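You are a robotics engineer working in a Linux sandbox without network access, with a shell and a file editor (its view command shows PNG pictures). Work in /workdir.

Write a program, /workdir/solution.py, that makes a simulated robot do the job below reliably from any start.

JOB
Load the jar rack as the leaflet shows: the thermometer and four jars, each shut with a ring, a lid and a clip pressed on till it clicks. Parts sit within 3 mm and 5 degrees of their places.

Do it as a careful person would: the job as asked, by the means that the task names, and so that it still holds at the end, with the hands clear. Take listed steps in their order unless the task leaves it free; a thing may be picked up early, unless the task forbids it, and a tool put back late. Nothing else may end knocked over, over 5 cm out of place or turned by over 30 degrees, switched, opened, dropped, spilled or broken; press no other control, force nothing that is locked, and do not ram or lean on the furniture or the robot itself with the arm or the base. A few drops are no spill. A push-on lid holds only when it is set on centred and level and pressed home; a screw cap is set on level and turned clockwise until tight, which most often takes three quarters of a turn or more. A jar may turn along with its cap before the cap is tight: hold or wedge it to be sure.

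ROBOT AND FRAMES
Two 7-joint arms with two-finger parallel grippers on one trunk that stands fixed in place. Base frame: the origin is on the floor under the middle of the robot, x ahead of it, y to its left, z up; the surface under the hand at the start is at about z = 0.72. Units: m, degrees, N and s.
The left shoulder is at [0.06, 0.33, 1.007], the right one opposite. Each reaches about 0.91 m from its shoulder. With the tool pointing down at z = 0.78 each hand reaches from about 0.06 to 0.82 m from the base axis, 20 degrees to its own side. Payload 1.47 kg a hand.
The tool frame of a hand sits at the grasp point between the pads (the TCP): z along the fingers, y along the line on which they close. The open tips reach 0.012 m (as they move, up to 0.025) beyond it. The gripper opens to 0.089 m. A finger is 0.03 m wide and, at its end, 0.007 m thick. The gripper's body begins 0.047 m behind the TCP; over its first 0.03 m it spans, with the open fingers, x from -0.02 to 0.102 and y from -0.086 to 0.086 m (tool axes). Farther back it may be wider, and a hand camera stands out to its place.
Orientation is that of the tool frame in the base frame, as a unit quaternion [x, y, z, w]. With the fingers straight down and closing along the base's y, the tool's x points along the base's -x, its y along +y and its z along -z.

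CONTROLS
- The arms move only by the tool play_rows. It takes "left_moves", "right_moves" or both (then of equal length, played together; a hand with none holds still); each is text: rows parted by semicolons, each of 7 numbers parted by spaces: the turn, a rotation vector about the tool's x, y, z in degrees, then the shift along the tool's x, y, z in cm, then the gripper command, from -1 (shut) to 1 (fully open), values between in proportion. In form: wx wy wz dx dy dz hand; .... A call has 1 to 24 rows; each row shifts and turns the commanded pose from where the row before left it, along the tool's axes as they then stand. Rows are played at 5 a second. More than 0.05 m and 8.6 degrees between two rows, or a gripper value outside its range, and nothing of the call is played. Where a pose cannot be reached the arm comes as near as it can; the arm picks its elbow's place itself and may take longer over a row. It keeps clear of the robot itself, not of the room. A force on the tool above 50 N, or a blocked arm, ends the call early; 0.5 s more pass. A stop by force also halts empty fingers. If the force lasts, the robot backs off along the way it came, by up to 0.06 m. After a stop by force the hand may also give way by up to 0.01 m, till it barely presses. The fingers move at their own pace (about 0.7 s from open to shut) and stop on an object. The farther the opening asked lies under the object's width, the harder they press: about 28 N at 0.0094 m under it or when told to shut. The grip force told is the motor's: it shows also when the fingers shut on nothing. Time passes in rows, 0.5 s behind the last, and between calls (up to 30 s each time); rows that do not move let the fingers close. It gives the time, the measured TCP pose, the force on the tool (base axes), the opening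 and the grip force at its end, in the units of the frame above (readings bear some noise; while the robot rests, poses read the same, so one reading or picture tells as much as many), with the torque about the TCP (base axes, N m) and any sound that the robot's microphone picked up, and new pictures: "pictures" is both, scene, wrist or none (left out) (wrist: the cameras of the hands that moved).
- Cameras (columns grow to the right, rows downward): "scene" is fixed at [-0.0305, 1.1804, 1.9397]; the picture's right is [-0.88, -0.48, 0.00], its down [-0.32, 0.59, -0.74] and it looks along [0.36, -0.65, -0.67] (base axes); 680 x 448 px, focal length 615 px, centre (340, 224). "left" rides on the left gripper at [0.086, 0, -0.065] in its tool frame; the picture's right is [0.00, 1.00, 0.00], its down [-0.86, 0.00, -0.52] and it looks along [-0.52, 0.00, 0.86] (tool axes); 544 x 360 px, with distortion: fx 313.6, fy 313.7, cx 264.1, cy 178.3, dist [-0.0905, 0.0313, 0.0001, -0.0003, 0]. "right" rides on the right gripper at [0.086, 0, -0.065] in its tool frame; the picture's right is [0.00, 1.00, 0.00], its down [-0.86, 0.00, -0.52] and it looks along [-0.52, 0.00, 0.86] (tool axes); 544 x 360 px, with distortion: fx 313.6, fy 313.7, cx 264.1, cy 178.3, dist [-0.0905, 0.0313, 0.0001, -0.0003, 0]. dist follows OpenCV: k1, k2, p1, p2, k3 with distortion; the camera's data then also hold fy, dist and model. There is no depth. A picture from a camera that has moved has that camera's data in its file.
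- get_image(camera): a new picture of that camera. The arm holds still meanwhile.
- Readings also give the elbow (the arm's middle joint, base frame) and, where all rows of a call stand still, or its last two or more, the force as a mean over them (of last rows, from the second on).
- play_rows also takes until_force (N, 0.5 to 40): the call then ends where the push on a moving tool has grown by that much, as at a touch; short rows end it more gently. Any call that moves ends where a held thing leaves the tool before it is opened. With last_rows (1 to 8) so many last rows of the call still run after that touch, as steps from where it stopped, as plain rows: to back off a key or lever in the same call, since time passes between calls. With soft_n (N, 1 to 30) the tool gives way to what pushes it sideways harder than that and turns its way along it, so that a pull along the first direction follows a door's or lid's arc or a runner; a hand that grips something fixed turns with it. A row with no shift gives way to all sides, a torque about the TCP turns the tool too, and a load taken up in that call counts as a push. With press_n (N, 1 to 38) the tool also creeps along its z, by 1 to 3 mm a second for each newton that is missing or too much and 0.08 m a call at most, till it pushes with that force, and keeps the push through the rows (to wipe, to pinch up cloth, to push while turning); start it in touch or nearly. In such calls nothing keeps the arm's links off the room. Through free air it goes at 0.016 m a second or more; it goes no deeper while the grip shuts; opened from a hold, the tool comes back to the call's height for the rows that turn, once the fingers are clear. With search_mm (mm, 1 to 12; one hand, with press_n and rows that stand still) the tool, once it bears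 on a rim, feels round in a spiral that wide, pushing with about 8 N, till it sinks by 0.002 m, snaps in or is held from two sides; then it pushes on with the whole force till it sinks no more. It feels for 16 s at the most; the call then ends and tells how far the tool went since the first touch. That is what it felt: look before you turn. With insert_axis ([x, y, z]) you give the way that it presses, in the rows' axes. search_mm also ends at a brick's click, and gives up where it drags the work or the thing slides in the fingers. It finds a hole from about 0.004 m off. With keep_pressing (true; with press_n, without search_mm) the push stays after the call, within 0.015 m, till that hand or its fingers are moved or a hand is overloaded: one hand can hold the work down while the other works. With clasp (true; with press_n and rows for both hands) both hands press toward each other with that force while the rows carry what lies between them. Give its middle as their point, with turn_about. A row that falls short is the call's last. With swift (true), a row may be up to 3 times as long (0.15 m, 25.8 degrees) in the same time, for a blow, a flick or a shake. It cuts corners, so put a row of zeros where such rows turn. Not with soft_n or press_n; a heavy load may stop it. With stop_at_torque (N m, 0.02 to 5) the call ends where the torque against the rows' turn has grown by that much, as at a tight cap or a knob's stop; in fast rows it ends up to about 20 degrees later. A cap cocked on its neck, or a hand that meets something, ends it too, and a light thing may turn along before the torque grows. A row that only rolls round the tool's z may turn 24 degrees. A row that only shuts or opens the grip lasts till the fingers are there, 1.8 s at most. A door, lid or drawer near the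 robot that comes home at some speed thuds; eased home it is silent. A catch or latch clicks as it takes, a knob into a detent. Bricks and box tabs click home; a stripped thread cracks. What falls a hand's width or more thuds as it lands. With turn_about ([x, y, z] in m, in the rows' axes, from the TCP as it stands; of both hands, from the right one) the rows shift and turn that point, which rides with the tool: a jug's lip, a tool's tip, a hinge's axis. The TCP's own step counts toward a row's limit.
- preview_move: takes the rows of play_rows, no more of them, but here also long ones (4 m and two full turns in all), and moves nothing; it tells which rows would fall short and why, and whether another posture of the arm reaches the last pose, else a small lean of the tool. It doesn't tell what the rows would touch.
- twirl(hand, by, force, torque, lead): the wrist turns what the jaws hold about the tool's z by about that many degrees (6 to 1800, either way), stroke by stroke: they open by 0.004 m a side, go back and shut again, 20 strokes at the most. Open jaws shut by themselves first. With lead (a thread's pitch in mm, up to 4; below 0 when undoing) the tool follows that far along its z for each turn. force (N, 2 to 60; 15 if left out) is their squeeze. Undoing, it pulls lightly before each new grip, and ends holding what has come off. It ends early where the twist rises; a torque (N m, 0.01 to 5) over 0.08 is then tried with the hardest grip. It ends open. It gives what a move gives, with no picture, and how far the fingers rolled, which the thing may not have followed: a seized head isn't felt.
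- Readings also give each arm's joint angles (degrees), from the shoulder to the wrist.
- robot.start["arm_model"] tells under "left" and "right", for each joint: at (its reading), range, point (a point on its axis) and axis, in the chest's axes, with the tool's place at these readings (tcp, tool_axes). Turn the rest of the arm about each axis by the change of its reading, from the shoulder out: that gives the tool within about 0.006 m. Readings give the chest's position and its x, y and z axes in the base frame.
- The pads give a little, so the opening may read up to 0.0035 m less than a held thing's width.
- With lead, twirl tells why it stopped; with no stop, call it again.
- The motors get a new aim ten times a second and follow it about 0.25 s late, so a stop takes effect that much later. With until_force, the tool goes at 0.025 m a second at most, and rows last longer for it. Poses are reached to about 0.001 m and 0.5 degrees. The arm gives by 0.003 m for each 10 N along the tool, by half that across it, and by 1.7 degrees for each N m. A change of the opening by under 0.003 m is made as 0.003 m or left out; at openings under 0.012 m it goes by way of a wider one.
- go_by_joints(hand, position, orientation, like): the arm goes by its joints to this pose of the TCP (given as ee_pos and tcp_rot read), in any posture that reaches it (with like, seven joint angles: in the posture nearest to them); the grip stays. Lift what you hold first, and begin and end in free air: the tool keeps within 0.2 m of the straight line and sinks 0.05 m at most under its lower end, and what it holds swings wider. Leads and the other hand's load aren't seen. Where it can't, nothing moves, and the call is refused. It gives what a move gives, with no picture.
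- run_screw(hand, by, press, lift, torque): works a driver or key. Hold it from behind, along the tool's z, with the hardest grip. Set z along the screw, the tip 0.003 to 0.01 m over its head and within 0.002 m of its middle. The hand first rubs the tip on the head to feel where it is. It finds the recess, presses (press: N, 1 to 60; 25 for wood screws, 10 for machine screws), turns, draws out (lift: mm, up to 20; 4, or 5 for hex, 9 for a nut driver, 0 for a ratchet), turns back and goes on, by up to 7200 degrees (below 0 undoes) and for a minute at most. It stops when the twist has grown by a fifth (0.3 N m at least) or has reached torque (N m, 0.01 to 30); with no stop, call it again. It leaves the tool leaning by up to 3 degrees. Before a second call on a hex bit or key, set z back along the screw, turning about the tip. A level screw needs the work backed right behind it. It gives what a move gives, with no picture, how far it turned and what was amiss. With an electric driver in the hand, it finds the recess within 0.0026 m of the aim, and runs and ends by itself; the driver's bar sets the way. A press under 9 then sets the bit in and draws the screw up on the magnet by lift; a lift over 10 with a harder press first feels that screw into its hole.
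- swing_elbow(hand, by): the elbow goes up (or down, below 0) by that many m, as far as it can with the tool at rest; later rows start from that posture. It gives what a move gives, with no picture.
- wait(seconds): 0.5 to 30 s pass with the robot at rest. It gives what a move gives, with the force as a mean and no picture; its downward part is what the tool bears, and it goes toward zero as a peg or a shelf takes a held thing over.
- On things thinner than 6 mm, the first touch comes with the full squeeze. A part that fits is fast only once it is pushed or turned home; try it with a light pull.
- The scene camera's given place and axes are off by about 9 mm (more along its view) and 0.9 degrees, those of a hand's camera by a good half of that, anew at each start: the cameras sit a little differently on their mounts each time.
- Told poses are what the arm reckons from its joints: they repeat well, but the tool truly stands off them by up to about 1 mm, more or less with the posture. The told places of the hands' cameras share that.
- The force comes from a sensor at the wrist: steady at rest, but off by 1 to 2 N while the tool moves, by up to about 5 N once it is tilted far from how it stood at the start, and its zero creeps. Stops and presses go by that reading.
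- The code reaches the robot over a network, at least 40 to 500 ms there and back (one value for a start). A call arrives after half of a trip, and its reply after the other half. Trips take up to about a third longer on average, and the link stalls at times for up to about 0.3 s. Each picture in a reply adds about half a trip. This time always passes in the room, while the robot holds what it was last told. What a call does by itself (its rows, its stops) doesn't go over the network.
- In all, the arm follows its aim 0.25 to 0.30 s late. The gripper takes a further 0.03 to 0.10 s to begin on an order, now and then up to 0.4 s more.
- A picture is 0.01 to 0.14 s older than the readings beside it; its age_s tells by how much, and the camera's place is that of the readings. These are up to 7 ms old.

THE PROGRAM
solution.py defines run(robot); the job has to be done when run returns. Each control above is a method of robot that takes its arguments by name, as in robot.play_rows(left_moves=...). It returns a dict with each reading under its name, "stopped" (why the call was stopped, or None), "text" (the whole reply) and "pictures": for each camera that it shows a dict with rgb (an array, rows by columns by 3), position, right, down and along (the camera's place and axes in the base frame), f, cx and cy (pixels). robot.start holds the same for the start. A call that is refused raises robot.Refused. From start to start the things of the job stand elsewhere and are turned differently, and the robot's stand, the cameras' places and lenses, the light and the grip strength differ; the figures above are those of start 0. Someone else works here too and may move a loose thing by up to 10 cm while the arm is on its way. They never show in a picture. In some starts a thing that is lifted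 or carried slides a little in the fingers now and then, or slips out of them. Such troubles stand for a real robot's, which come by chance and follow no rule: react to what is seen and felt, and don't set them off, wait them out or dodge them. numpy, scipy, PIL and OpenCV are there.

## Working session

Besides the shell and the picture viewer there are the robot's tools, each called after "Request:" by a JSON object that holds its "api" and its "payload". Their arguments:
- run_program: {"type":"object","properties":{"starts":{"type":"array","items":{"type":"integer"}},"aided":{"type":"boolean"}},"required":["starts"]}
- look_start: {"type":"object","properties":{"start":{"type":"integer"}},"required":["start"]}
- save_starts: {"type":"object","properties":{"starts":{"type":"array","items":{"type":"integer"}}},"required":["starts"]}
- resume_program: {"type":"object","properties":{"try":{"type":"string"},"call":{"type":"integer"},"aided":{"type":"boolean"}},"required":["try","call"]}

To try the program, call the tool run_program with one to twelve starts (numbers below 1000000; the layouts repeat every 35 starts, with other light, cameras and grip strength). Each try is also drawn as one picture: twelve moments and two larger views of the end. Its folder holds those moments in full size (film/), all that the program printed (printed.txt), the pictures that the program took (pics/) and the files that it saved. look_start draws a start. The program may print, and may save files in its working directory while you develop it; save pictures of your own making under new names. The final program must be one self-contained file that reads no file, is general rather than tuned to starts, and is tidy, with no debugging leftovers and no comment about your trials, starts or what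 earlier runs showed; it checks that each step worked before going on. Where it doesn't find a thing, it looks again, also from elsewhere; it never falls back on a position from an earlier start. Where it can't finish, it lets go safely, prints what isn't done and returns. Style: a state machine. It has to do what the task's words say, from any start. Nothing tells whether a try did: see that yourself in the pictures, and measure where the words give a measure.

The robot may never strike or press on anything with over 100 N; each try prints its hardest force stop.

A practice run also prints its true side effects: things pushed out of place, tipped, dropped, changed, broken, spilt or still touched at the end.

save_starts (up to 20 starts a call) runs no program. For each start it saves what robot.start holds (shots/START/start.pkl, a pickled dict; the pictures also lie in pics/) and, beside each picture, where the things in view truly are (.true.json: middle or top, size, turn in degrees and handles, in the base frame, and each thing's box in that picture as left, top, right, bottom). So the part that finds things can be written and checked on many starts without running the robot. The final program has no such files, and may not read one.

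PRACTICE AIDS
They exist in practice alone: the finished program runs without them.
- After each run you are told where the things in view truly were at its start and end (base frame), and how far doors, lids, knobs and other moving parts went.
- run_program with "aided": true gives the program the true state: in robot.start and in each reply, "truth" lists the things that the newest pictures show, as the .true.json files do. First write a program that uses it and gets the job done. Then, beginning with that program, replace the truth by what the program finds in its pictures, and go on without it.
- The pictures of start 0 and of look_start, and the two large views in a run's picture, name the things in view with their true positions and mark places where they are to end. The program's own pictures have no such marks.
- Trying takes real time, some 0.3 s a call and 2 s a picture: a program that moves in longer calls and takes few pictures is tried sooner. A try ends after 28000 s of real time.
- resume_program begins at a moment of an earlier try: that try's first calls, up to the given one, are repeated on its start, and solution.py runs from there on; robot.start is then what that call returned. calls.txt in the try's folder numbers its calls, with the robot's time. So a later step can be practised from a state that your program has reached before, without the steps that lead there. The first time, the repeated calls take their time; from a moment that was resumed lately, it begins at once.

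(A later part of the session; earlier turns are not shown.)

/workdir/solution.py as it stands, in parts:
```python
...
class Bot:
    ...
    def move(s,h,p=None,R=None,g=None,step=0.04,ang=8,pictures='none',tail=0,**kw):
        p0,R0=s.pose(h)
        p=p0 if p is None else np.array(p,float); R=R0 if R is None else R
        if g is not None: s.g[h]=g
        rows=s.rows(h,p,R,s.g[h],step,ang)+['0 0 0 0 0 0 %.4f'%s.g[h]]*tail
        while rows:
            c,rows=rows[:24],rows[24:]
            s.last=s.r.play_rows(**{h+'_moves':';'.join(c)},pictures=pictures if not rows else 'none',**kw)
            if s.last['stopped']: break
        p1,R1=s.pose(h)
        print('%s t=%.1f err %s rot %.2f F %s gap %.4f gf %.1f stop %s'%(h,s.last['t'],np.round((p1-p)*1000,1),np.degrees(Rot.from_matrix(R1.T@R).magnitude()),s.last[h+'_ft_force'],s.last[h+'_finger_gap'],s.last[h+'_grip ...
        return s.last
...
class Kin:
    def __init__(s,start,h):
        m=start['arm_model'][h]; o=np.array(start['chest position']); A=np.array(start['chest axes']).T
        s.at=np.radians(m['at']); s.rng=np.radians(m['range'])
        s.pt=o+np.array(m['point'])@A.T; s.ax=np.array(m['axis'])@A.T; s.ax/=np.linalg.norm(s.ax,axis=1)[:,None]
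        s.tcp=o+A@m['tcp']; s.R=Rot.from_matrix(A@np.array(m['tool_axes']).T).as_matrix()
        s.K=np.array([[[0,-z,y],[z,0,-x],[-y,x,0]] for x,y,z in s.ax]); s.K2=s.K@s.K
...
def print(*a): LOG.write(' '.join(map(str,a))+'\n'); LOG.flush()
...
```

```bash
mkdir -p /workdir/src; cd /workdir; cat > src/a_base.py <<'EOF'
"""Loads the jar rack as its leaflet shows: jars, rings, lids, clips, thermometer.

The hand cameras find the parts by fitting edge models, a height map keeps the
hands clear of everything else, and a state machine takes one part at a time to
its seat and checks it there. Units are metres, radians and newtons.
"""
import cv2
import numpy as np
from scipy import ndimage
from scipy.optimize import least_squares
from scipy.spatial.transform import Rotation

X, Y, Z = np.eye(3)
DEG = np.pi / 180


def unit(v):
    return v / np.maximum(np.linalg.norm(v, axis=-1, keepdims=True), 1e-12)


def turn(axis, angle):
    """Rotation matrices about an axis; the angle may be an array."""
    return Rotation.from_rotvec(np.asarray(angle, float)[..., None] * axis).as_matrix()


def rotvec(rot):
    return Rotation.from_matrix(rot).as_rotvec()


def pose(rot, pos):
    """Homogeneous transforms from (stacks of) rotations and positions."""
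    rot, pos = np.asarray(rot, float), np.asarray(pos, float)
    out = np.zeros(np.broadcast_shapes(rot.shape[:-2], pos.shape[:-1]) + (4, 4))
    out[..., :3, :3], out[..., :3, 3], out[..., 3, 3] = rot, pos, 1
    return out


def apply(frame, points):
    return points @ np.swapaxes(frame[..., :3, :3], -1, -2) + frame[..., None, :3, 3]


def shifted(frame, by):
    out = frame.copy()
    out[..., :3, 3] += by
    return out


def place_of(frame):
    return frame[..., :3, 3]


def tilt_of(frame):
    return np.arccos(np.clip(frame[..., 2, 2], -1, 1))


def apart(a, b):
    """Horizontal distance between points."""
    return np.linalg.norm(np.asarray(a)[..., :2] - np.asarray(b)[..., :2], axis=-1)


class Trouble(Exception):
    """A step did not work out; the state machine looks again and goes on."""

EOF
cat > src/b_arm.py <<'EOF'

# ---------------------------------------------------------------- the arms

FULL_GAP = 0.0889
CAMERA_MOUNT = pose(Rotation.from_matrix(np.array(
    [[0, 1, 0], [-0.8552, 0, -0.5183], [-0.5183, 0, 0.8552]]).T).as_matrix(), [0.086, 0, -0.065])
FINGERS_DOWN = np.diag([1.0, -1.0, -1.0])


def tip_depth(gap):
    """How far the finger tips reach beyond the TCP; they swing on 55 mm links."""
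    return np.sqrt(0.055 ** 2 - (0.0355 - (FULL_GAP - gap) / 2) ** 2) - 0.030


class Arm:
    """One arm: its kinematics, and the pose and opening that it was last told."""

    def __init__(self, robot, side):
        self.robot, self.side, self.reading = robot, side, robot.start
        model = robot.start["arm_model"][side]
        origin, chest = np.array(robot.start["chest position"]), np.array(robot.start["chest axes"])
        self.at, self.limits = np.radians(model["at"]), np.radians(model["range"])
        self.points = origin + np.array(model["point"]) @ chest
        self.axes = unit(np.array(model["axis"]) @ chest)
        self.tool = pose(Rotation.from_matrix((np.array(model["tool_axes"]) @ chest).T).as_matrix(),
                         origin + np.array(model["tcp"]) @ chest)
        self.skews = np.cross(np.eye(3)[None], self.axes[:, None])
        self.shoulder = self.points[0]
        self.outward = np.sign(self.shoulder[1])
        self.aim = self.measured
        self.gap = FULL_GAP

    def read(self, name):
        return np.array(self.reading[f"{self.side}_{name}"])

    @property
    def measured(self):
        return pose(Rotation.from_quat(self.read("tcp_rot")).as_matrix(), self.read("ee_pos"))

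    @property
    def joints(self):
        return np.radians(self.read("joint angles"))

    def forward(self, q):
        """Tool poses, joint places and joint axes for rows of joint angles."""
        change = q - self.at
        rot, shift = np.tile(np.eye(3), (len(q), 1, 1)), np.zeros((len(q), 3))
        points, axes = [], []
        for i, skew in enumerate(self.skews):
            points.append(rot @ self.points[i] + shift)
            axes.append(rot @ self.axes[i])
            angle = change[:, i, None, None]
            rot = rot @ (np.eye(3) + np.sin(angle) * skew + (1 - np.cos(angle)) * (skew @ skew))
            shift = points[-1] - rot @ self.points[i]
        return pose(rot, shift) @ self.tool, np.stack(points, 1), np.stack(axes, 1)

    def solve(self, tools, seed=None):
        """Elbow-up joint angles for tool poses, and how much each strains the arm (inf: no way)."""
        if seed is None:
            way = place_of(tools) - 0.25 * tools[:, :3, 2] - self.shoulder
            q = np.tile([0, 0.4, 0, 1.8, 0, 0.9, 0], (len(tools), 1))
            q[:, 0] = np.arctan2(way[:, 1], way[:, 0]) * self.axes[0, 2]
            now, _, axes = self.forward(q)
            spin = np.swapaxes(now[:, :3, :3], 1, 2) @ tools[:, :3, :3]
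            q[:, 6] = (np.arctan2(spin[:, 1, 0] - spin[:, 0, 1], spin[:, 0, 0] + spin[:, 1, 1])
                       * np.sign(np.sum(axes[:, 6] * now[:, :3, 2], 1)))
        else:
            q = np.broadcast_to(seed, (len(tools), 7)).copy()
        for pull in np.geomspace(0.05, 0.001, 18):
            now, points, axes = self.forward(q)
            error = np.c_[place_of(tools) - place_of(now),
                          0.3 * rotvec(tools[:, :3, :3] @ np.swapaxes(now[:, :3, :3], 1, 2))]
            slope = np.concatenate([np.cross(axes, place_of(now)[:, None] - points), 0.3 * axes], 2)
            rest = pull ** 2 * np.array([0, 0, 1, 0, 0.15, 0, 0])
            normal = slope @ np.swapaxes(slope, 1, 2) + np.diag(rest + 2e-4)
            step = np.linalg.solve(normal, slope @ error[..., None] - (rest * q)[..., None])[..., 0]
            q += step * np.minimum(1, 0.5 / np.maximum(np.abs(step).max(1, keepdims=True), 1e-9))
            q[:, 3] = np.minimum(q[:, 3], 155 * DEG)
        if seed is None:
            q[:, 6] = (q[:, 6] + np.pi) % (2 * np.pi) - np.pi
        room = np.minimum(q - self.limits[:, 0], self.limits[:, 1] - q).min(1)
        stretch = np.linalg.norm(points[:, 4] - self.shoulder, axis=1)
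        strain = (np.clip((stretch - 0.60) / 0.03, 0, None) ** 2 + np.clip(1 - room / 0.6, 0, None) ** 2
                  + 0.5 * q[:, 2] ** 2 + 0.3 * q[:, 4] ** 2)
        good = (np.linalg.norm(error, axis=1) < 0.001) & (room > 12 * DEG) & (stretch < 0.640)
        return q, np.where(good, strain, np.inf)

    def play(self, goals=(), gap=None, step=0.04, rest=0, **options):
        """Takes the tool through the poses in straight lines. Returns why it stopped, or None."""
        self.gap = self.gap if gap is None else gap
        grip = np.clip(2 * self.gap / FULL_GAP - 1, -1, 1)
        path = [self.aim]
        for goal in goals:
            first = path[-1]
            shift, twist = place_of(goal) - place_of(first), rotvec(first[:3, :3].T @ goal[:3, :3])
            count = int(np.ceil(max(np.linalg.norm(shift) / step, np.linalg.norm(twist) / (8 * DEG), 1e-6)))
            path += [pose(first[:3, :3] @ turn(twist, part), place_of(first) + part * shift)
                     for part in np.arange(1, count + 1) / count]
        path += [path[-1]] * (rest if goals else max(rest, 1))
        for first in range(0, len(path) - 1, 24):
            part = path[first:first + 25]
            rows = [np.linalg.inv(a) @ b for a, b in zip(part, part[1:])]
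            text = ";".join(" ".join(f"{v:.4f}" for v in [*rotvec(row[:3, :3]) / DEG, *100 * place_of(row), grip])
                            for row in rows)
            self.reading = self.robot.play_rows(**{self.side + "_moves": text}, pictures="none", **options)
            if self.reading["stopped"]:
                self.aim = self.measured
                return self.reading["stopped"]
            self.aim = part[-1]
        return None

    def jump(self, tool, like):
        """Goes to a pose by the joints, in the posture nearest to the given one."""
        try:
            self.reading = self.robot.go_by_joints(
                hand=self.side, position=place_of(tool).tolist(), like=np.degrees(like).tolist(),
                orientation=Rotation.from_matrix(tool[:3, :3]).as_quat().tolist())
        except self.robot.Refused as refusal:
            raise Trouble(f"the {self.side} arm can't get there: {refusal}") from None
        self.aim = self.measured if self.reading["stopped"] else tool
        if self.reading["stopped"]:
            raise Trouble(f"the {self.side} arm was stopped: {self.reading['stopped']}")


def tool_for_view(eye, target, heading):
    """Tool poses that put the hand camera at eye, facing target, its picture's top toward heading."""
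    along = unit(target - eye)
    right = turn(Z, heading) @ -Y
    right = unit(right - along * np.sum(right * along, -1, keepdims=True))
    return pose(np.stack([right, np.cross(along, right), along], -1), eye) @ np.linalg.inv(CAMERA_MOUNT)

EOF
cat > dev/collect1.py <<'EOF'
import pickle
LOG=open('log.txt','w')
def log(*a): LOG.write(' '.join(map(str,a))+'\n'); LOG.flush()
def run(robot):
    T=robot.start['truth']; D=[]
    rack=np.array([t for t in T if 'rack' in t['name']][0]['centre']); rings=np.mean([t['centre'] for t in T if 'rubber' in t['name']],0)
    turned=rings[1]<0; yc=rings[1]+(0.28 if turned else -0.28)
    arms=[Arm(robot,s) for s in('left','right')]
    def shot(a,tag):
        r=robot.get_image(camera=a.side); p=r['pictures'][a.side]; p=dict(p); p['rgb']=cv2.imencode('.png',p['rgb'])[1]
        D.append(dict(tag=tag,side=a.side,pic=p,gap=float(a.read('finger_gap')),truth=r.get('truth'),tool=a.measured,q=a.joints))
    def go(a,tool,tag,byjoints=False):
        q,s=a.solve(tool[None])
        if not np.isfinite(s[0]): log(a.side,tag,'no ik'); return False
        if byjoints: a.jump(tool,q[0])
        else:
            q0=a.joints; n=int(max(np.abs(q[0]-q0).max()/(7*DEG),np.linalg.norm(place_of(tool)-place_of(a.aim))/0.035))+1
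            f=np.arange(1,n+1)/n; W=a.forward(q0+f[:,None]*(q[0]-q0))[0]
            W[:,:3,3]=place_of(a.aim)+f[:,None]*(place_of(tool)-place_of(a.aim)); W[-1]=tool
            st=a.play(list(W))
            if st: log('STOP',st)
        log(a.side,tag,'t %.0f'%a.reading['t'],np.round(q[0]/DEG),np.round(a.joints/DEG),np.round(1000*(place_of(a.measured)-place_of(tool)),1),[l for l in a.reading['text'].split('\n') if 'short' in l or 'reach' in l])
        return True
    def view(a,eye,tgt,hd,tag,**k):
        if go(a,tool_for_view(np.array(eye,float),np.array(tgt,float),hd*DEG),tag,**k): shot(a,tag)
    def park(a): go(a,pose(turn(Z,a.outward*40*DEG)@FINGERS_DOWN,[0.32,a.outward*0.56,1.10]),'park',True)
    def up(a): a.play([shifted(a.aim,Z*max(0,1.10-a.aim[2,3]))])
    for a in arms: up(a)
    park(arms[1])
    for a in arms:
        s=a.outward
        view(a,[0.52,s*0.33,1.21],[0.62,s*0.28,0.72],0,'high',byjoints=True)
        view(a,[0.76,s*0.33,1.20],[0.68,s*0.28,0.72],0,'high')
        view(a,[0.66,s*0.06,1.20],[0.69,s*0.08,0.72],-s*15,'high')
        out=np.arctan2(rack[1]-s*0.33,rack[0]-0.06)/DEG; tg=[rack[0],rack[1],0.73]
        for hd,back in((0,0.0),(-60,0.07),(60,0.07)):
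            d=turn(Z,(out+hd)*DEG)@X
            view(a,np.array([rack[0],rack[1],1.02])+d*back-turn(Z,out*DEG)@X*0.06,tg,out+hd,'rack')
            if hd==0:
                a.play(gap=0.03,rest=2); shot(a,'fingers'); a.play(gap=FULL_GAP,rest=2)
        lidside=(s<0)!=turned
        if lidside:
            G=[(0.50,0.12,20),(0.64,0.12,-20),(0.77,0.14,0),(0.77,0.28,25),(0.64,0.26,60),(0.50,0.26,-30),(0.50,0.40,30),(0.64,0.42,-50),(0.77,0.42,0)]; z=0.95
        else: G=[(0.55,0.2,20),(0.75,0.22,-20),(0.77,0.38,20),(0.55,0.38,-30)]; z=1.0
        for x,y,hd in G:
            if turned and x<0.6: x=0.62 if y<0.3 else 0.58
            y=s*y+yc; x+=0 if turned else rings[0]-0.537
            view(a,[min(x,0.76),y,z+(0.04 if turned and x<0.66 else 0)],[x+0.02,y,0.72],hd,'low')
        up(a); park(a)
    pickle.dump(dict(views=D,truth=T),open('data.pkl','wb'))
EOF
cat src/a_base.py src/b_arm.py dev/collect1.py > solution.py
cat > /tmp/t.py <<'EOF'
import sys,pickle,time; sys.path.insert(0,'/workdir')
import os; os.chdir('/tmp')
from solution import *
np.set_printoptions(precision=3,suppress=True,linewidth=160)
class R: start=pickle.load(open('/workdir/shots/7/start.pkl','rb'))
for side in('left','right'):
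    a=Arm(R,side); print(np.abs(a.forward(a.joints[None])[0][0]-a.measured).max())
    rng=np.random.default_rng(0); n=2000
    q=np.c_[rng.uniform(-.8,.8,n),rng.uniform(0,1,n),0*np.ones(n),rng.uniform(1.2,2.3,n),rng.uniform(-1,1,n),rng.uniform(-.3,1.4,n),rng.uniform(-2.6,2.6,n)]
    T=a.forward(q)[0]; t=time.time(); qq,s=a.solve(T); print(time.time()-t,np.isfinite(s).mean(),np.percentile(np.abs(qq-q).max(1),[50,90,99]))
    for tilt in(0,10,20,30,45,60):
        d=np.arange(0.5,0.95,0.005); T=pose(turn(Y,-tilt*DEG)@FINGERS_DOWN,np.c_[0.06+d,0*d+a.shoulder[1],0*d+0.8]); qq,s=a.solve(T); print(tilt,d[np.isfinite(s)].max(),qq[np.isfinite(s)][-1]/DEG)
EOF
python3 /tmp/t.py
```

```text
0.0004442270616050257
0.12476491928100586 0.991 [0.051 0.432 0.882]
0 0.7100000000000002 [ 0.032 63.481 -0.    46.477 -0.003 70.047  0.012]
10 0.7550000000000002 [ 0.032 66.232 -0.001 44.241 -0.005 59.531  0.012]
20 0.7950000000000003 [ 0.032 69.167 -0.001 42.797 -0.007 48.04   0.013]
30 0.8250000000000003 [ 0.032 70.5   -0.002 45.35  -0.009 34.154  0.014]
45 0.8600000000000003 [ 0.033 75.984 -0.005 44.382 -0.012 14.638  0.019]
60 0.8700000000000003 [ 0.04  81.022 -0.018 45.815  0.015 -6.833  0.004]
0.0014602092694832843
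0.11989855766296387 0.991 [0.051 0.432 0.882]
0 0.7150000000000002 [-0.027 65.932  0.001 41.987  0.005 72.087  0.001]
10 0.7550000000000002 [-0.027 66.058  0.001 44.544  0.006 59.404 -0.   ]
20 0.7950000000000003 [-0.027 68.988  0.001 43.112  0.007 47.905 -0.002]
30 0.8250000000000003 [-0.027 70.352  0.002 45.617  0.009 34.037 -0.004]
45 0.8600000000000003 [-0.027 75.851  0.005 44.628  0.012 14.526 -0.01 ]
60 0.8700000000000003 [-0.035 80.924  0.018 46.004 -0.019 -6.922  0.006]
```

```bash
cd /workdir && ls && ls src dev runs
```

```text
dev
out
pics
runs
shots
solution.py
src
start0
dev:
cal4.npy
collect1.py
exp_head.py
exp_head2.py
geo.py
geo4.pkl
kin0.py
lib0.py
m1.py
sheet.py
truths.py

runs:
002_start1
004_start0
005_start4
006_start4
007_start12
007_start20
007_start21
007_start4
008_start12
009_start20
009_start4
010_start4
011_start32
011_start4
012_start32
012_start4
013_start20
013_start32
013_start4

src:
a_base.py
b_arm.py
```

```bash
cd /workdir && cat src/a_base.py src/b_arm.py dev/collect1.py
```

```text
"""Loads the jar rack as its leaflet shows: jars, rings, lids, clips, thermometer.

The hand cameras find the parts by fitting edge models, a height map keeps the
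hands clear of everything else, and a state machine takes one part at a time to
its seat and checks it there. Units are metres, radians and newtons.
"""
import cv2
import numpy as np
from scipy import ndimage
from scipy.optimize import least_squares
from scipy.spatial.transform import Rotation

X, Y, Z = np.eye(3)
DEG = np.pi / 180


def unit(v):
    return v / np.maximum(np.linalg.norm(v, axis=-1, keepdims=True), 1e-12)


def turn(axis, angle):
    """Rotation matrices about an axis; the angle may be an array."""
    return Rotation.from_rotvec(np.asarray(angle, float)[..., None] * axis).as_matrix()


def rotvec(rot):
    return Rotation.from_matrix(rot).as_rotvec()


def pose(rot, pos):
    """Homogeneous transforms from (stacks of) rotations and positions."""
    rot, pos = np.asarray(rot, float), np.asarray(pos, float)
    out = np.zeros(np.broadcast_shapes(rot.shape[:-2], pos.shape[:-1]) + (4, 4))
    out[..., :3, :3], out[..., :3, 3], out[..., 3, 3] = rot, pos, 1
    return out


def apply(frame, points):
    return points @ np.swapaxes(frame[..., :3, :3], -1, -2) + frame[..., None, :3, 3]


def shifted(frame, by):
    out = frame.copy()
    out[..., :3, 3] += by
    return out


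def place_of(frame):
    return frame[..., :3, 3]


def tilt_of(frame):
    return np.arccos(np.clip(frame[..., 2, 2], -1, 1))


def apart(a, b):
    """Horizontal distance between points."""
    return np.linalg.norm(np.asarray(a)[..., :2] - np.asarray(b)[..., :2], axis=-1)


class Trouble(Exception):
    """A step did not work out; the state machine looks again and goes on."""


# ---------------------------------------------------------------- the arms

FULL_GAP = 0.0889
CAMERA_MOUNT = pose(Rotation.from_matrix(np.array(
    [[0, 1, 0], [-0.8552, 0, -0.5183], [-0.5183, 0, 0.8552]]).T).as_matrix(), [0.086, 0, -0.065])
FINGERS_DOWN = np.diag([1.0, -1.0, -1.0])


def tip_depth(gap):
    """How far the finger tips reach beyond the TCP; they swing on 55 mm links."""
    return np.sqrt(0.055 ** 2 - (0.0355 - (FULL_GAP - gap) / 2) ** 2) - 0.030


class Arm:
    """One arm: its kinematics, and the pose and opening that it was last told."""

    def __init__(self, robot, side):
        self.robot, self.side, self.reading = robot, side, robot.start
        model = robot.start["arm_model"][side]
        origin, chest = np.array(robot.start["chest position"]), np.array(robot.start["chest axes"])
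        self.at, self.limits = np.radians(model["at"]), np.radians(model["range"])
        self.points = origin + np.array(model["point"]) @ chest
        self.axes = unit(np.array(model["axis"]) @ chest)
        self.tool = pose(Rotation.from_matrix((np.array(model["tool_axes"]) @ chest).T).as_matrix(),
                         origin + np.array(model["tcp"]) @ chest)
        self.skews = np.cross(np.eye(3)[None], self.axes[:, None])
        self.shoulder = self.points[0]
        self.outward = np.sign(self.shoulder[1])
        self.aim = self.measured
        self.gap = FULL_GAP

    def read(self, name):
        return np.array(self.reading[f"{self.side}_{name}"])

    @property
    def measured(self):
        return pose(Rotation.from_quat(self.read("tcp_rot")).as_matrix(), self.read("ee_pos"))

    @property
    def joints(self):
        return np.radians(self.read("joint angles"))

    def forward(self, q):
        """Tool poses, joint places and joint axes for rows of joint angles."""
        change = q - self.at
        rot, shift = np.tile(np.eye(3), (len(q), 1, 1)), np.zeros((len(q), 3))
        points, axes = [], []
        for i, skew in enumerate(self.skews):
            points.append(rot @ self.points[i] + shift)
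            axes.append(rot @ self.axes[i])
            angle = change[:, i, None, None]
            rot = rot @ (np.eye(3) + np.sin(angle) * skew + (1 - np.cos(angle)) * (skew @ skew))
            shift = points[-1] - rot @ self.points[i]
        return pose(rot, shift) @ self.tool, np.stack(points, 1), np.stack(axes, 1)

    def solve(self, tools, seed=None):
        """Elbow-up joint angles for tool poses, and how much each strains the arm (inf: no way)."""
        if seed is None:
            way = place_of(tools) - 0.25 * tools[:, :3, 2] - self.shoulder
            q = np.tile([0, 0.4, 0, 1.8, 0, 0.9, 0], (len(tools), 1))
            q[:, 0] = np.arctan2(way[:, 1], way[:, 0]) * self.axes[0, 2]
            now, _, axes = self.forward(q)
            spin = np.swapaxes(now[:, :3, :3], 1, 2) @ tools[:, :3, :3]
            q[:, 6] = (np.arctan2(spin[:, 1, 0] - spin[:, 0, 1], spin[:, 0, 0] + spin[:, 1, 1])
                       * np.sign(np.sum(axes[:, 6] * now[:, :3, 2], 1)))
        else:
            q = np.broadcast_to(seed, (len(tools), 7)).copy()
        for pull in np.geomspace(0.05, 0.001, 18):
            now, points, axes = self.forward(q)
            error = np.c_[place_of(tools) - place_of(now),
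                          0.3 * rotvec(tools[:, :3, :3] @ np.swapaxes(now[:, :3, :3], 1, 2))]
            slope = np.concatenate([np.cross(axes, place_of(now)[:, None] - points), 0.3 * axes], 2)
            rest = pull ** 2 * np.array([0, 0, 1, 0, 0.15, 0, 0])
            normal = slope @ np.swapaxes(slope, 1, 2) + np.diag(rest + 2e-4)
            step = np.linalg.solve(normal, slope @ error[..., None] - (rest * q)[..., None])[..., 0]
            q += step * np.minimum(1, 0.5 / np.maximum(np.abs(step).max(1, keepdims=True), 1e-9))
            q[:, 3] = np.minimum(q[:, 3], 155 * DEG)
        if seed is None:
            q[:, 6] = (q[:, 6] + np.pi) % (2 * np.pi) - np.pi
        room = np.minimum(q - self.limits[:, 0], self.limits[:, 1] - q).min(1)
        stretch = np.linalg.norm(points[:, 4] - self.shoulder, axis=1)
        strain = (np.clip((stretch - 0.60) / 0.03, 0, None) ** 2 + np.clip(1 - room / 0.6, 0, None) ** 2
                  + 0.5 * q[:, 2] ** 2 + 0.3 * q[:, 4] ** 2)
        good = (np.linalg.norm(error, axis=1) < 0.001) & (room > 12 * DEG) & (stretch < 0.640)
        return q, np.where(good, strain, np.inf)

    def play(self, goals=(), gap=None, step=0.04, rest=0, **options):
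        """Takes the tool through the poses in straight lines. Returns why it stopped, or None."""
        self.gap = self.gap if gap is None else gap
        grip = np.clip(2 * self.gap / FULL_GAP - 1, -1, 1)
        path = [self.aim]
        for goal in goals:
            first = path[-1]
            shift, twist = place_of(goal) - place_of(first), rotvec(first[:3, :3].T @ goal[:3, :3])
            count = int(np.ceil(max(np.linalg.norm(shift) / step, np.linalg.norm(twist) / (8 * DEG), 1e-6)))
            path += [pose(first[:3, :3] @ turn(twist, part), place_of(first) + part * shift)
                     for part in np.arange(1, count + 1) / count]
        path += [path[-1]] * (rest if goals else max(rest, 1))
        for first in range(0, len(path) - 1, 24):
            part = path[first:first + 25]
            rows = [np.linalg.inv(a) @ b for a, b in zip(part, part[1:])]
            text = ";".join(" ".join(f"{v:.4f}" for v in [*rotvec(row[:3, :3]) / DEG, *100 * place_of(row), grip])
                            for row in rows)
            self.reading = self.robot.play_rows(**{self.side + "_moves": text}, pictures="none", **options)
            if self.reading["stopped"]:
                self.aim = self.measured
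                return self.reading["stopped"]
            self.aim = part[-1]
        return None

    def jump(self, tool, like):
        """Goes to a pose by the joints, in the posture nearest to the given one."""
        try:
            self.reading = self.robot.go_by_joints(
                hand=self.side, position=place_of(tool).tolist(), like=np.degrees(like).tolist(),
                orientation=Rotation.from_matrix(tool[:3, :3]).as_quat().tolist())
        except self.robot.Refused as refusal:
            raise Trouble(f"the {self.side} arm can't get there: {refusal}") from None
        self.aim = self.measured if self.reading["stopped"] else tool
        if self.reading["stopped"]:
            raise Trouble(f"the {self.side} arm was stopped: {self.reading['stopped']}")


def tool_for_view(eye, target, heading):
    """Tool poses that put the hand camera at eye, facing target, its picture's top toward heading."""
    along = unit(target - eye)
    right = turn(Z, heading) @ -Y
    right = unit(right - along * np.sum(right * along, -1, keepdims=True))
    return pose(np.stack([right, np.cross(along, right), along], -1), eye) @ np.linalg.inv(CAMERA_MOUNT)

import pickle
LOG=open('log.txt','w')
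def log(*a): LOG.write(' '.join(map(str,a))+'\n'); LOG.flush()
def run(robot):
    T=robot.start['truth']; D=[]
    rack=np.array([t for t in T if 'rack' in t['name']][0]['centre']); rings=np.mean([t['centre'] for t in T if 'rubber' in t['name']],0)
    turned=rings[1]<0; yc=rings[1]+(0.28 if turned else -0.28)
    arms=[Arm(robot,s) for s in('left','right')]
    def shot(a,tag):
        r=robot.get_image(camera=a.side); p=r['pictures'][a.side]; p=dict(p); p['rgb']=cv2.imencode('.png',p['rgb'])[1]
        D.append(dict(tag=tag,side=a.side,pic=p,gap=float(a.read('finger_gap')),truth=r.get('truth'),tool=a.measured,q=a.joints))
    def go(a,tool,tag,byjoints=False):
        q,s=a.solve(tool[None])
        if not np.isfinite(s[0]): log(a.side,tag,'no ik'); return False
        if byjoints: a.jump(tool,q[0])
        else:
            q0=a.joints; n=int(max(np.abs(q[0]-q0).max()/(7*DEG),np.linalg.norm(place_of(tool)-place_of(a.aim))/0.035))+1
            f=np.arange(1,n+1)/n; W=a.forward(q0+f[:,None]*(q[0]-q0))[0]
            W[:,:3,3]=place_of(a.aim)+f[:,None]*(place_of(tool)-place_of(a.aim)); W[-1]=tool
            st=a.play(list(W))
            if st: log('STOP',st)
        log(a.side,tag,'t %.0f'%a.reading['t'],np.round(q[0]/DEG),np.round(a.joints/DEG),np.round(1000*(place_of(a.measured)-place_of(tool)),1),[l for l in a.reading['text'].split('\n') if 'short' in l or 'reach' in l])
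        return True
    def view(a,eye,tgt,hd,tag,**k):
        if go(a,tool_for_view(np.array(eye,float),np.array(tgt,float),hd*DEG),tag,**k): shot(a,tag)
    def park(a): go(a,pose(turn(Z,a.outward*40*DEG)@FINGERS_DOWN,[0.32,a.outward*0.56,1.10]),'park',True)
    def up(a): a.play([shifted(a.aim,Z*max(0,1.10-a.aim[2,3]))])
    for a in arms: up(a)
    park(arms[1])
    for a in arms:
        s=a.outward
        view(a,[0.52,s*0.33,1.21],[0.62,s*0.28,0.72],0,'high',byjoints=True)
        view(a,[0.76,s*0.33,1.20],[0.68,s*0.28,0.72],0,'high')
        view(a,[0.66,s*0.06,1.20],[0.69,s*0.08,0.72],-s*15,'high')
        out=np.arctan2(rack[1]-s*0.33,rack[0]-0.06)/DEG; tg=[rack[0],rack[1],0.73]
        for hd,back in((0,0.0),(-60,0.07),(60,0.07)):
            d=turn(Z,(out+hd)*DEG)@X
            view(a,np.array([rack[0],rack[1],1.02])+d*back-turn(Z,out*DEG)@X*0.06,tg,out+hd,'rack')
            if hd==0:
                a.play(gap=0.03,rest=2); shot(a,'fingers'); a.play(gap=FULL_GAP,rest=2)
        lidside=(s<0)!=turned
        if lidside:
            G=[(0.50,0.12,20),(0.64,0.12,-20),(0.77,0.14,0),(0.77,0.28,25),(0.64,0.26,60),(0.50,0.26,-30),(0.50,0.40,30),(0.64,0.42,-50),(0.77,0.42,0)]; z=0.95
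        else: G=[(0.55,0.2,20),(0.75,0.22,-20),(0.77,0.38,20),(0.55,0.38,-30)]; z=1.0
        for x,y,hd in G:
            if turned and x<0.6: x=0.62 if y<0.3 else 0.58
            y=s*y+yc; x+=0 if turned else rings[0]-0.537
            view(a,[min(x,0.76),y,z+(0.04 if turned and x<0.66 else 0)],[x+0.02,y,0.72],hd,'low')
        up(a); park(a)
    pickle.dump(dict(views=D,truth=T),open('data.pkl','wb'))
```

```bash
cd /workdir && python -c "
import pickle,numpy as np
s=pickle.load(open('shots/0/start.pkl','rb'))
m=s['arm_model']['left']
for k in m: print(k,m[k])
print(s['text'][:600])
"; cat dev/geo.py; cat dev/truths.py dev/sheet.py
```

```text
at [40.13, -12.5, -13.43, 117.67, -2.99, 74.45, -152.22]
range [[-175.0, 175.0], [-116.0, 118.0], [-175.0, 175.0], [-3.0, 181.0], [-175.0, 175.0], [-95.0, 178.0], [-175.0, 175.0]]
point [[0.06, 0.33, 0.0], [0.06, 0.33, 0.0], [0.0115, 0.3709, 0.2861], [0.0575, 0.3481, 0.2971], [0.3696, 0.188, 0.2803], [0.3696, 0.188, 0.2803], [0.4369, 0.1525, 0.1833]]
axis [[0.0, 0.0, -1.0], [0.6446, 0.7645, 0.0], [0.1655, -0.1395, -0.9763], [0.4536, 0.8898, -0.0503], [-0.8524, 0.4496, 0.267], [0.4665, 0.8845, -0.0001], [-0.001, 0.0006, 1.0]]
slides [False, False, False, False, False, False, False]
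tcp [0.4371, 0.1524, 0.0336]
tool_axes [[-1.0, 0.0005, -0.001], [0.0005, 1.0, -0.0006], [0.001, -0.0006, -1.0]]
t: 0.0
left_ee_pos: [0.4371, 0.1525, 1.0405]
left_tcp_rot: [0.0, 1.0, 0.0, 0.001]
left_ft_force: [0.0, 0.0, 0.0]
left_ft_torque: [0.0, 0.0, 0.0]
left_finger_gap: 0.0887
left_grip_force: 0.1
left_joint angles: [40.1, -12.5, -13.4, 117.7, -3.0, 74.5, -152.2]
left_elbow: [0.0581, 0.3481, 1.3039]
right_ee_pos: [0.4211, -0.1914, 1.0592]
right_tcp_rot: [0.0, 1.0, 0.001, 0.001]
right_ft_force: [0.0, 0.0, 0.0]
right_ft_torque: [0.0, 0.0, 0.0]
right_finger_gap: 0.0887
right_grip_force: 0.0
right_joint angles: [81.8, -29.8, -47.7, 119.1, -21.8, 82.5, -138.8]
right_elbow: [0.0821, -0.4501, 1.2791]
chest 
import numpy as np, cv2, pickle
from scipy.spatial.transform import Rotation as Rot
from scipy.optimize import least_squares
CT=np.array([0.086,0,-0.065]); CR=np.array([[0,1,0],[-0.8552,0,-0.5183],[-0.5183,0,0.8552]]).T; CR=Rot.from_matrix(CR).as_matrix()
def rz(a): c,s=np.cos(a),np.sin(a); return np.array([[c,-s,0],[s,c,0],[0,0,1.]])
class View:
    def __init__(s,pic,cal=np.zeros(6)):
        s.rgb=pic['rgb']; s.R0=Rot.from_matrix(np.c_[pic['right'],pic['down'],pic['along']]).as_matrix(); s.p0=np.array(pic['position'])
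        s.f=np.array([pic['f'],pic.get('fy',pic['f'])]); s.c=np.array([pic['cx'],pic['cy']]); s.k=np.array(pic.get('dist',np.zeros(5)))
        s.tR=s.R0@CR.T; s.tp=s.p0-s.tR@CT
        s.img=cv2.GaussianBlur(s.rgb.astype(np.float32),(0,0),0.6); s.set(cal)
    def set(s,cal):
        s.p=s.p0+s.tR@cal[:3]; s.R=s.R0@Rot.from_rotvec(cal[3:6]).as_matrix(); s.fs=1+(cal[6] if len(cal)>6 else 0)
    def project(s,P):
        c=(P-s.p)@s.R; x=c[...,0]/c[...,2]; y=c[...,1]/c[...,2]; r2=np.minimum(x*x+y*y,2.5); k=s.k
        g=1+r2*(k[0]+r2*(k[1]+r2*k[4]))
        return np.stack([x*g+2*k[2]*x*y+k[3]*(r2+2*x*x),y*g+k[2]*(r2+2*y*y)+2*k[3]*x*y],-1)*s.f*s.fs+s.c
    def ray(s,uv):
        K=np.array([[s.f[0],0,s.c[0]],[0,s.f[1],s.c[1]],[0,0,1]])
        n=cv2.undistortPoints(np.array(uv,float).reshape(-1,1,2),K,s.k).reshape(-1,2)
        return np.c_[n,np.ones(len(n))]@s.R.T
    def plane(s,uv,z):
        d=s.ray(uv); return s.p+d*((z-s.p[2])/d[:,2])[:,None]
    def edges(s,P,T,reach):
        u=s.project(P); t=s.project(P+T*1e-4)-u; t/=np.linalg.norm(t,axis=1)[:,None].clip(1e-9); n=np.c_[t[:,1],-t[:,0]]
        o=np.arange(-reach-1,reach+1.01,0.5)
        prof=0
        for a in(-1,0,1):
            m=(u[:,None]+o[None,:,None]*n[:,None]+a*t[:,None]).astype(np.float32)
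            prof=prof+cv2.remap(s.img,m[...,0],m[...,1],cv2.INTER_LINEAR,borderMode=cv2.BORDER_REPLICATE)/3
        g=np.linalg.norm(prof[:,2:]-prof[:,:-2],axis=2); o=o[1:-1]
        pk=(g[:,1:-1]>=g[:,2:])&(g[:,1:-1]>g[:,:-2])
        sc=g[:,1:-1]*pk*np.exp(-0.5*(o[1:-1]/(0.7*reach))**2); i=sc.argmax(1)+1; a=np.arange(len(P))
        l,c,r=g[a,i-1],g[a,i],g[a,i+1]
        off=o[i]+0.25*(l-r)/np.minimum(l-2*c+r,-1e-6)
        ok=(sc.max(1)>0)&(u[:,0]>4)&(u[:,0]<540)&(u[:,1]>4)&(u[:,1]<356)
        return u+np.where(ok,off,0)[:,None]*n,n,c*ok
def circle(c,r,n=48,a0=0,a1=2*np.pi):
    a=a0+(np.arange(n)+.5)*(a1-a0)/n
    return np.array(c)+r*np.c_[np.cos(a),np.sin(a),0*a],np.c_[-np.sin(a),np.cos(a),0*a]
def line(a,b,n=10):
    a=np.array(a,float);b=np.array(b,float); t=(np.arange(n)+.5)/n
    return a+t[:,None]*(b-a),np.tile((b-a)/np.linalg.norm(b-a),(n,1))
def cat(L): return np.concatenate([l[0] for l in L]),np.concatenate([l[1] for l in L])
def fingermask(v,gap=0.0888):
    m=np.zeros((360,544),np.uint8)
    for sg in(-1,1):
        B=np.array([[x,sg*y,z] for x in(-.019,.02) for y in(gap/2-.003,gap/2+.02) for z in(-.04,.017)])
        cv2.fillConvexPoly(m,cv2.convexHull(v.project(B@v.tR.T+v.tp).astype(np.int32)),1)
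    return m
def bundle(views,model,x0,reaches,prior=None,show=None,minedge=4,mask=True):
    x=np.array(x0,float)
    for reach in reaches:
        obs=[]
        for i,v in enumerate(views):
            P,T=model(x,i,v); e,n,w=v.edges(P,T,reach)
            if mask: ui=np.clip(e.round().astype(int),0,[543,359]); w=w*(fingermask(v)[ui[:,1],ui[:,0]]==0)
            obs.append((e,n,np.clip((w-minedge)/15,0,1)))
        def res(x):
            r=[]
            for i,v in enumerate(views):
                P,T=model(x,i,v); e,n,w=obs[i]; r.append(((v.project(P)-e)*n).sum(1)*np.sqrt(w))
            if prior is not None: r.append((x-x0)/prior*0.3)
            return np.concatenate(r)
        s=least_squares(res,x,loss='cauchy',f_scale=max(0.3,reach/6),x_scale='jac',max_nfev=15); x=s.x
    r=res(x); print('rms',np.median(np.abs(r[r!=0]))*1.48,len(r))
    return x
def draw(v,P,k=3,col=(0,255,0),im=None):
    if im is None: im=cv2.resize(v.rgb[...,::-1],None,fx=k,fy=k,interpolation=cv2.INTER_CUBIC)
    for u in v.project(P):
        if np.all(np.abs(u)<2000): cv2.circle(im,tuple(((u+.5)*k-.5).round().astype(int)),1,col,-1)
    return im
import json,glob,sys,pickle
import numpy as np
def things(s):
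    out=[]
    for c in ['scene','left','right']:
        for t in json.load(open(f'/workdir/shots/{s}/pics/000_{c}.true.json'))['things']:
            if not any(o['name']==t['name'] and o['centre']==t['centre'] for o in out): out.append(t)
    return out
if __name__=='__main__':
    for s in map(int,sys.argv[1:]):
        st=pickle.load(open(f'/workdir/shots/{s}/start.pkl','rb'))
        print('== start',s,st['left_ee_pos'],st['right_ee_pos'],st['pictures']['scene']['position'])
        for t in sorted(things(s),key=lambda t:t['name']):
            print('  ',t['name'][:14].ljust(14),t['centre'],t['yaw'],t['tilt'],t['foot_top_z'],{k:v for k,v in t.items() if k not in('name','centre','yaw','tilt','foot_top_z','box','size')} or '', t['size'] if s<3 else '')
import sys,cv2,numpy as np
def sheet(paths,out,cols=2,scale=1.0,labels=None):
    ims=[]
    for i,p in enumerate(paths):
        im=cv2.imread(p) if isinstance(p,str) else p
        if scale!=1: im=cv2.resize(im,None,fx=scale,fy=scale,interpolation=cv2.INTER_CUBIC if scale>1 else cv2.INTER_AREA)
        im=im.copy()
        cv2.putText(im,str(labels[i]) if labels else (p[-28:] if isinstance(p,str) else str(i)),(4,16),0,0.55,(0,255,255),2)
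        ims.append(im)
    h=max(i.shape[0] for i in ims);w=max(i.shape[1] for i in ims)
    rows=(len(ims)+cols-1)//cols
    S=np.zeros((rows*h,cols*w,3),np.uint8)
    for i,im in enumerate(ims):
        S[i//cols*h:i//cols*h+im.shape[0],i%cols*w:i%cols*w+im.shape[1]]=im
    cv2.imwrite(out,S)
if __name__=='__main__':
    sheet(sys.argv[4:],sys.argv[1],int(sys.argv[2]),float(sys.argv[3]))
```

```bash
cd /workdir && python - <<'E'
import re
s=open('src/b_arm.py').read()
s=s.replace("q[:, 3] = np.minimum(q[:, 3], 155 * DEG)","q[:, 3] = np.maximum(q[:, 3], 35 * DEG)")
open('src/b_arm.py','w').write(s)
E
cat src/a_base.py src/b_arm.py dev/collect1.py > solution.py
python - <<'E'
import pickle,numpy as np,sys
sys.path.insert(0,'/workdir')
from solution import *
class R: start=pickle.load(open('/workdir/shots/0/start.pkl','rb'))
a=Arm(R,'left')
for j4 in range(0,70,5):
    q=np.radians([[0,30,0,j4,0,40,0]]); T,p,ax=a.forward(q); print(j4,np.linalg.norm(p[0,4]-a.shoulder).round(4),end='; ')
E
rm -f /workdir/log.txt
```

```text
0 0.636; 5 0.641; 10 0.6447; 15 0.6473; 20 0.6486; 25 0.6487; 30 0.6476; 35 0.6452; 40 0.6417; 45 0.6369; 50 0.6309; 55 0.6237; 60 0.6154; 65 0.6059; 
```

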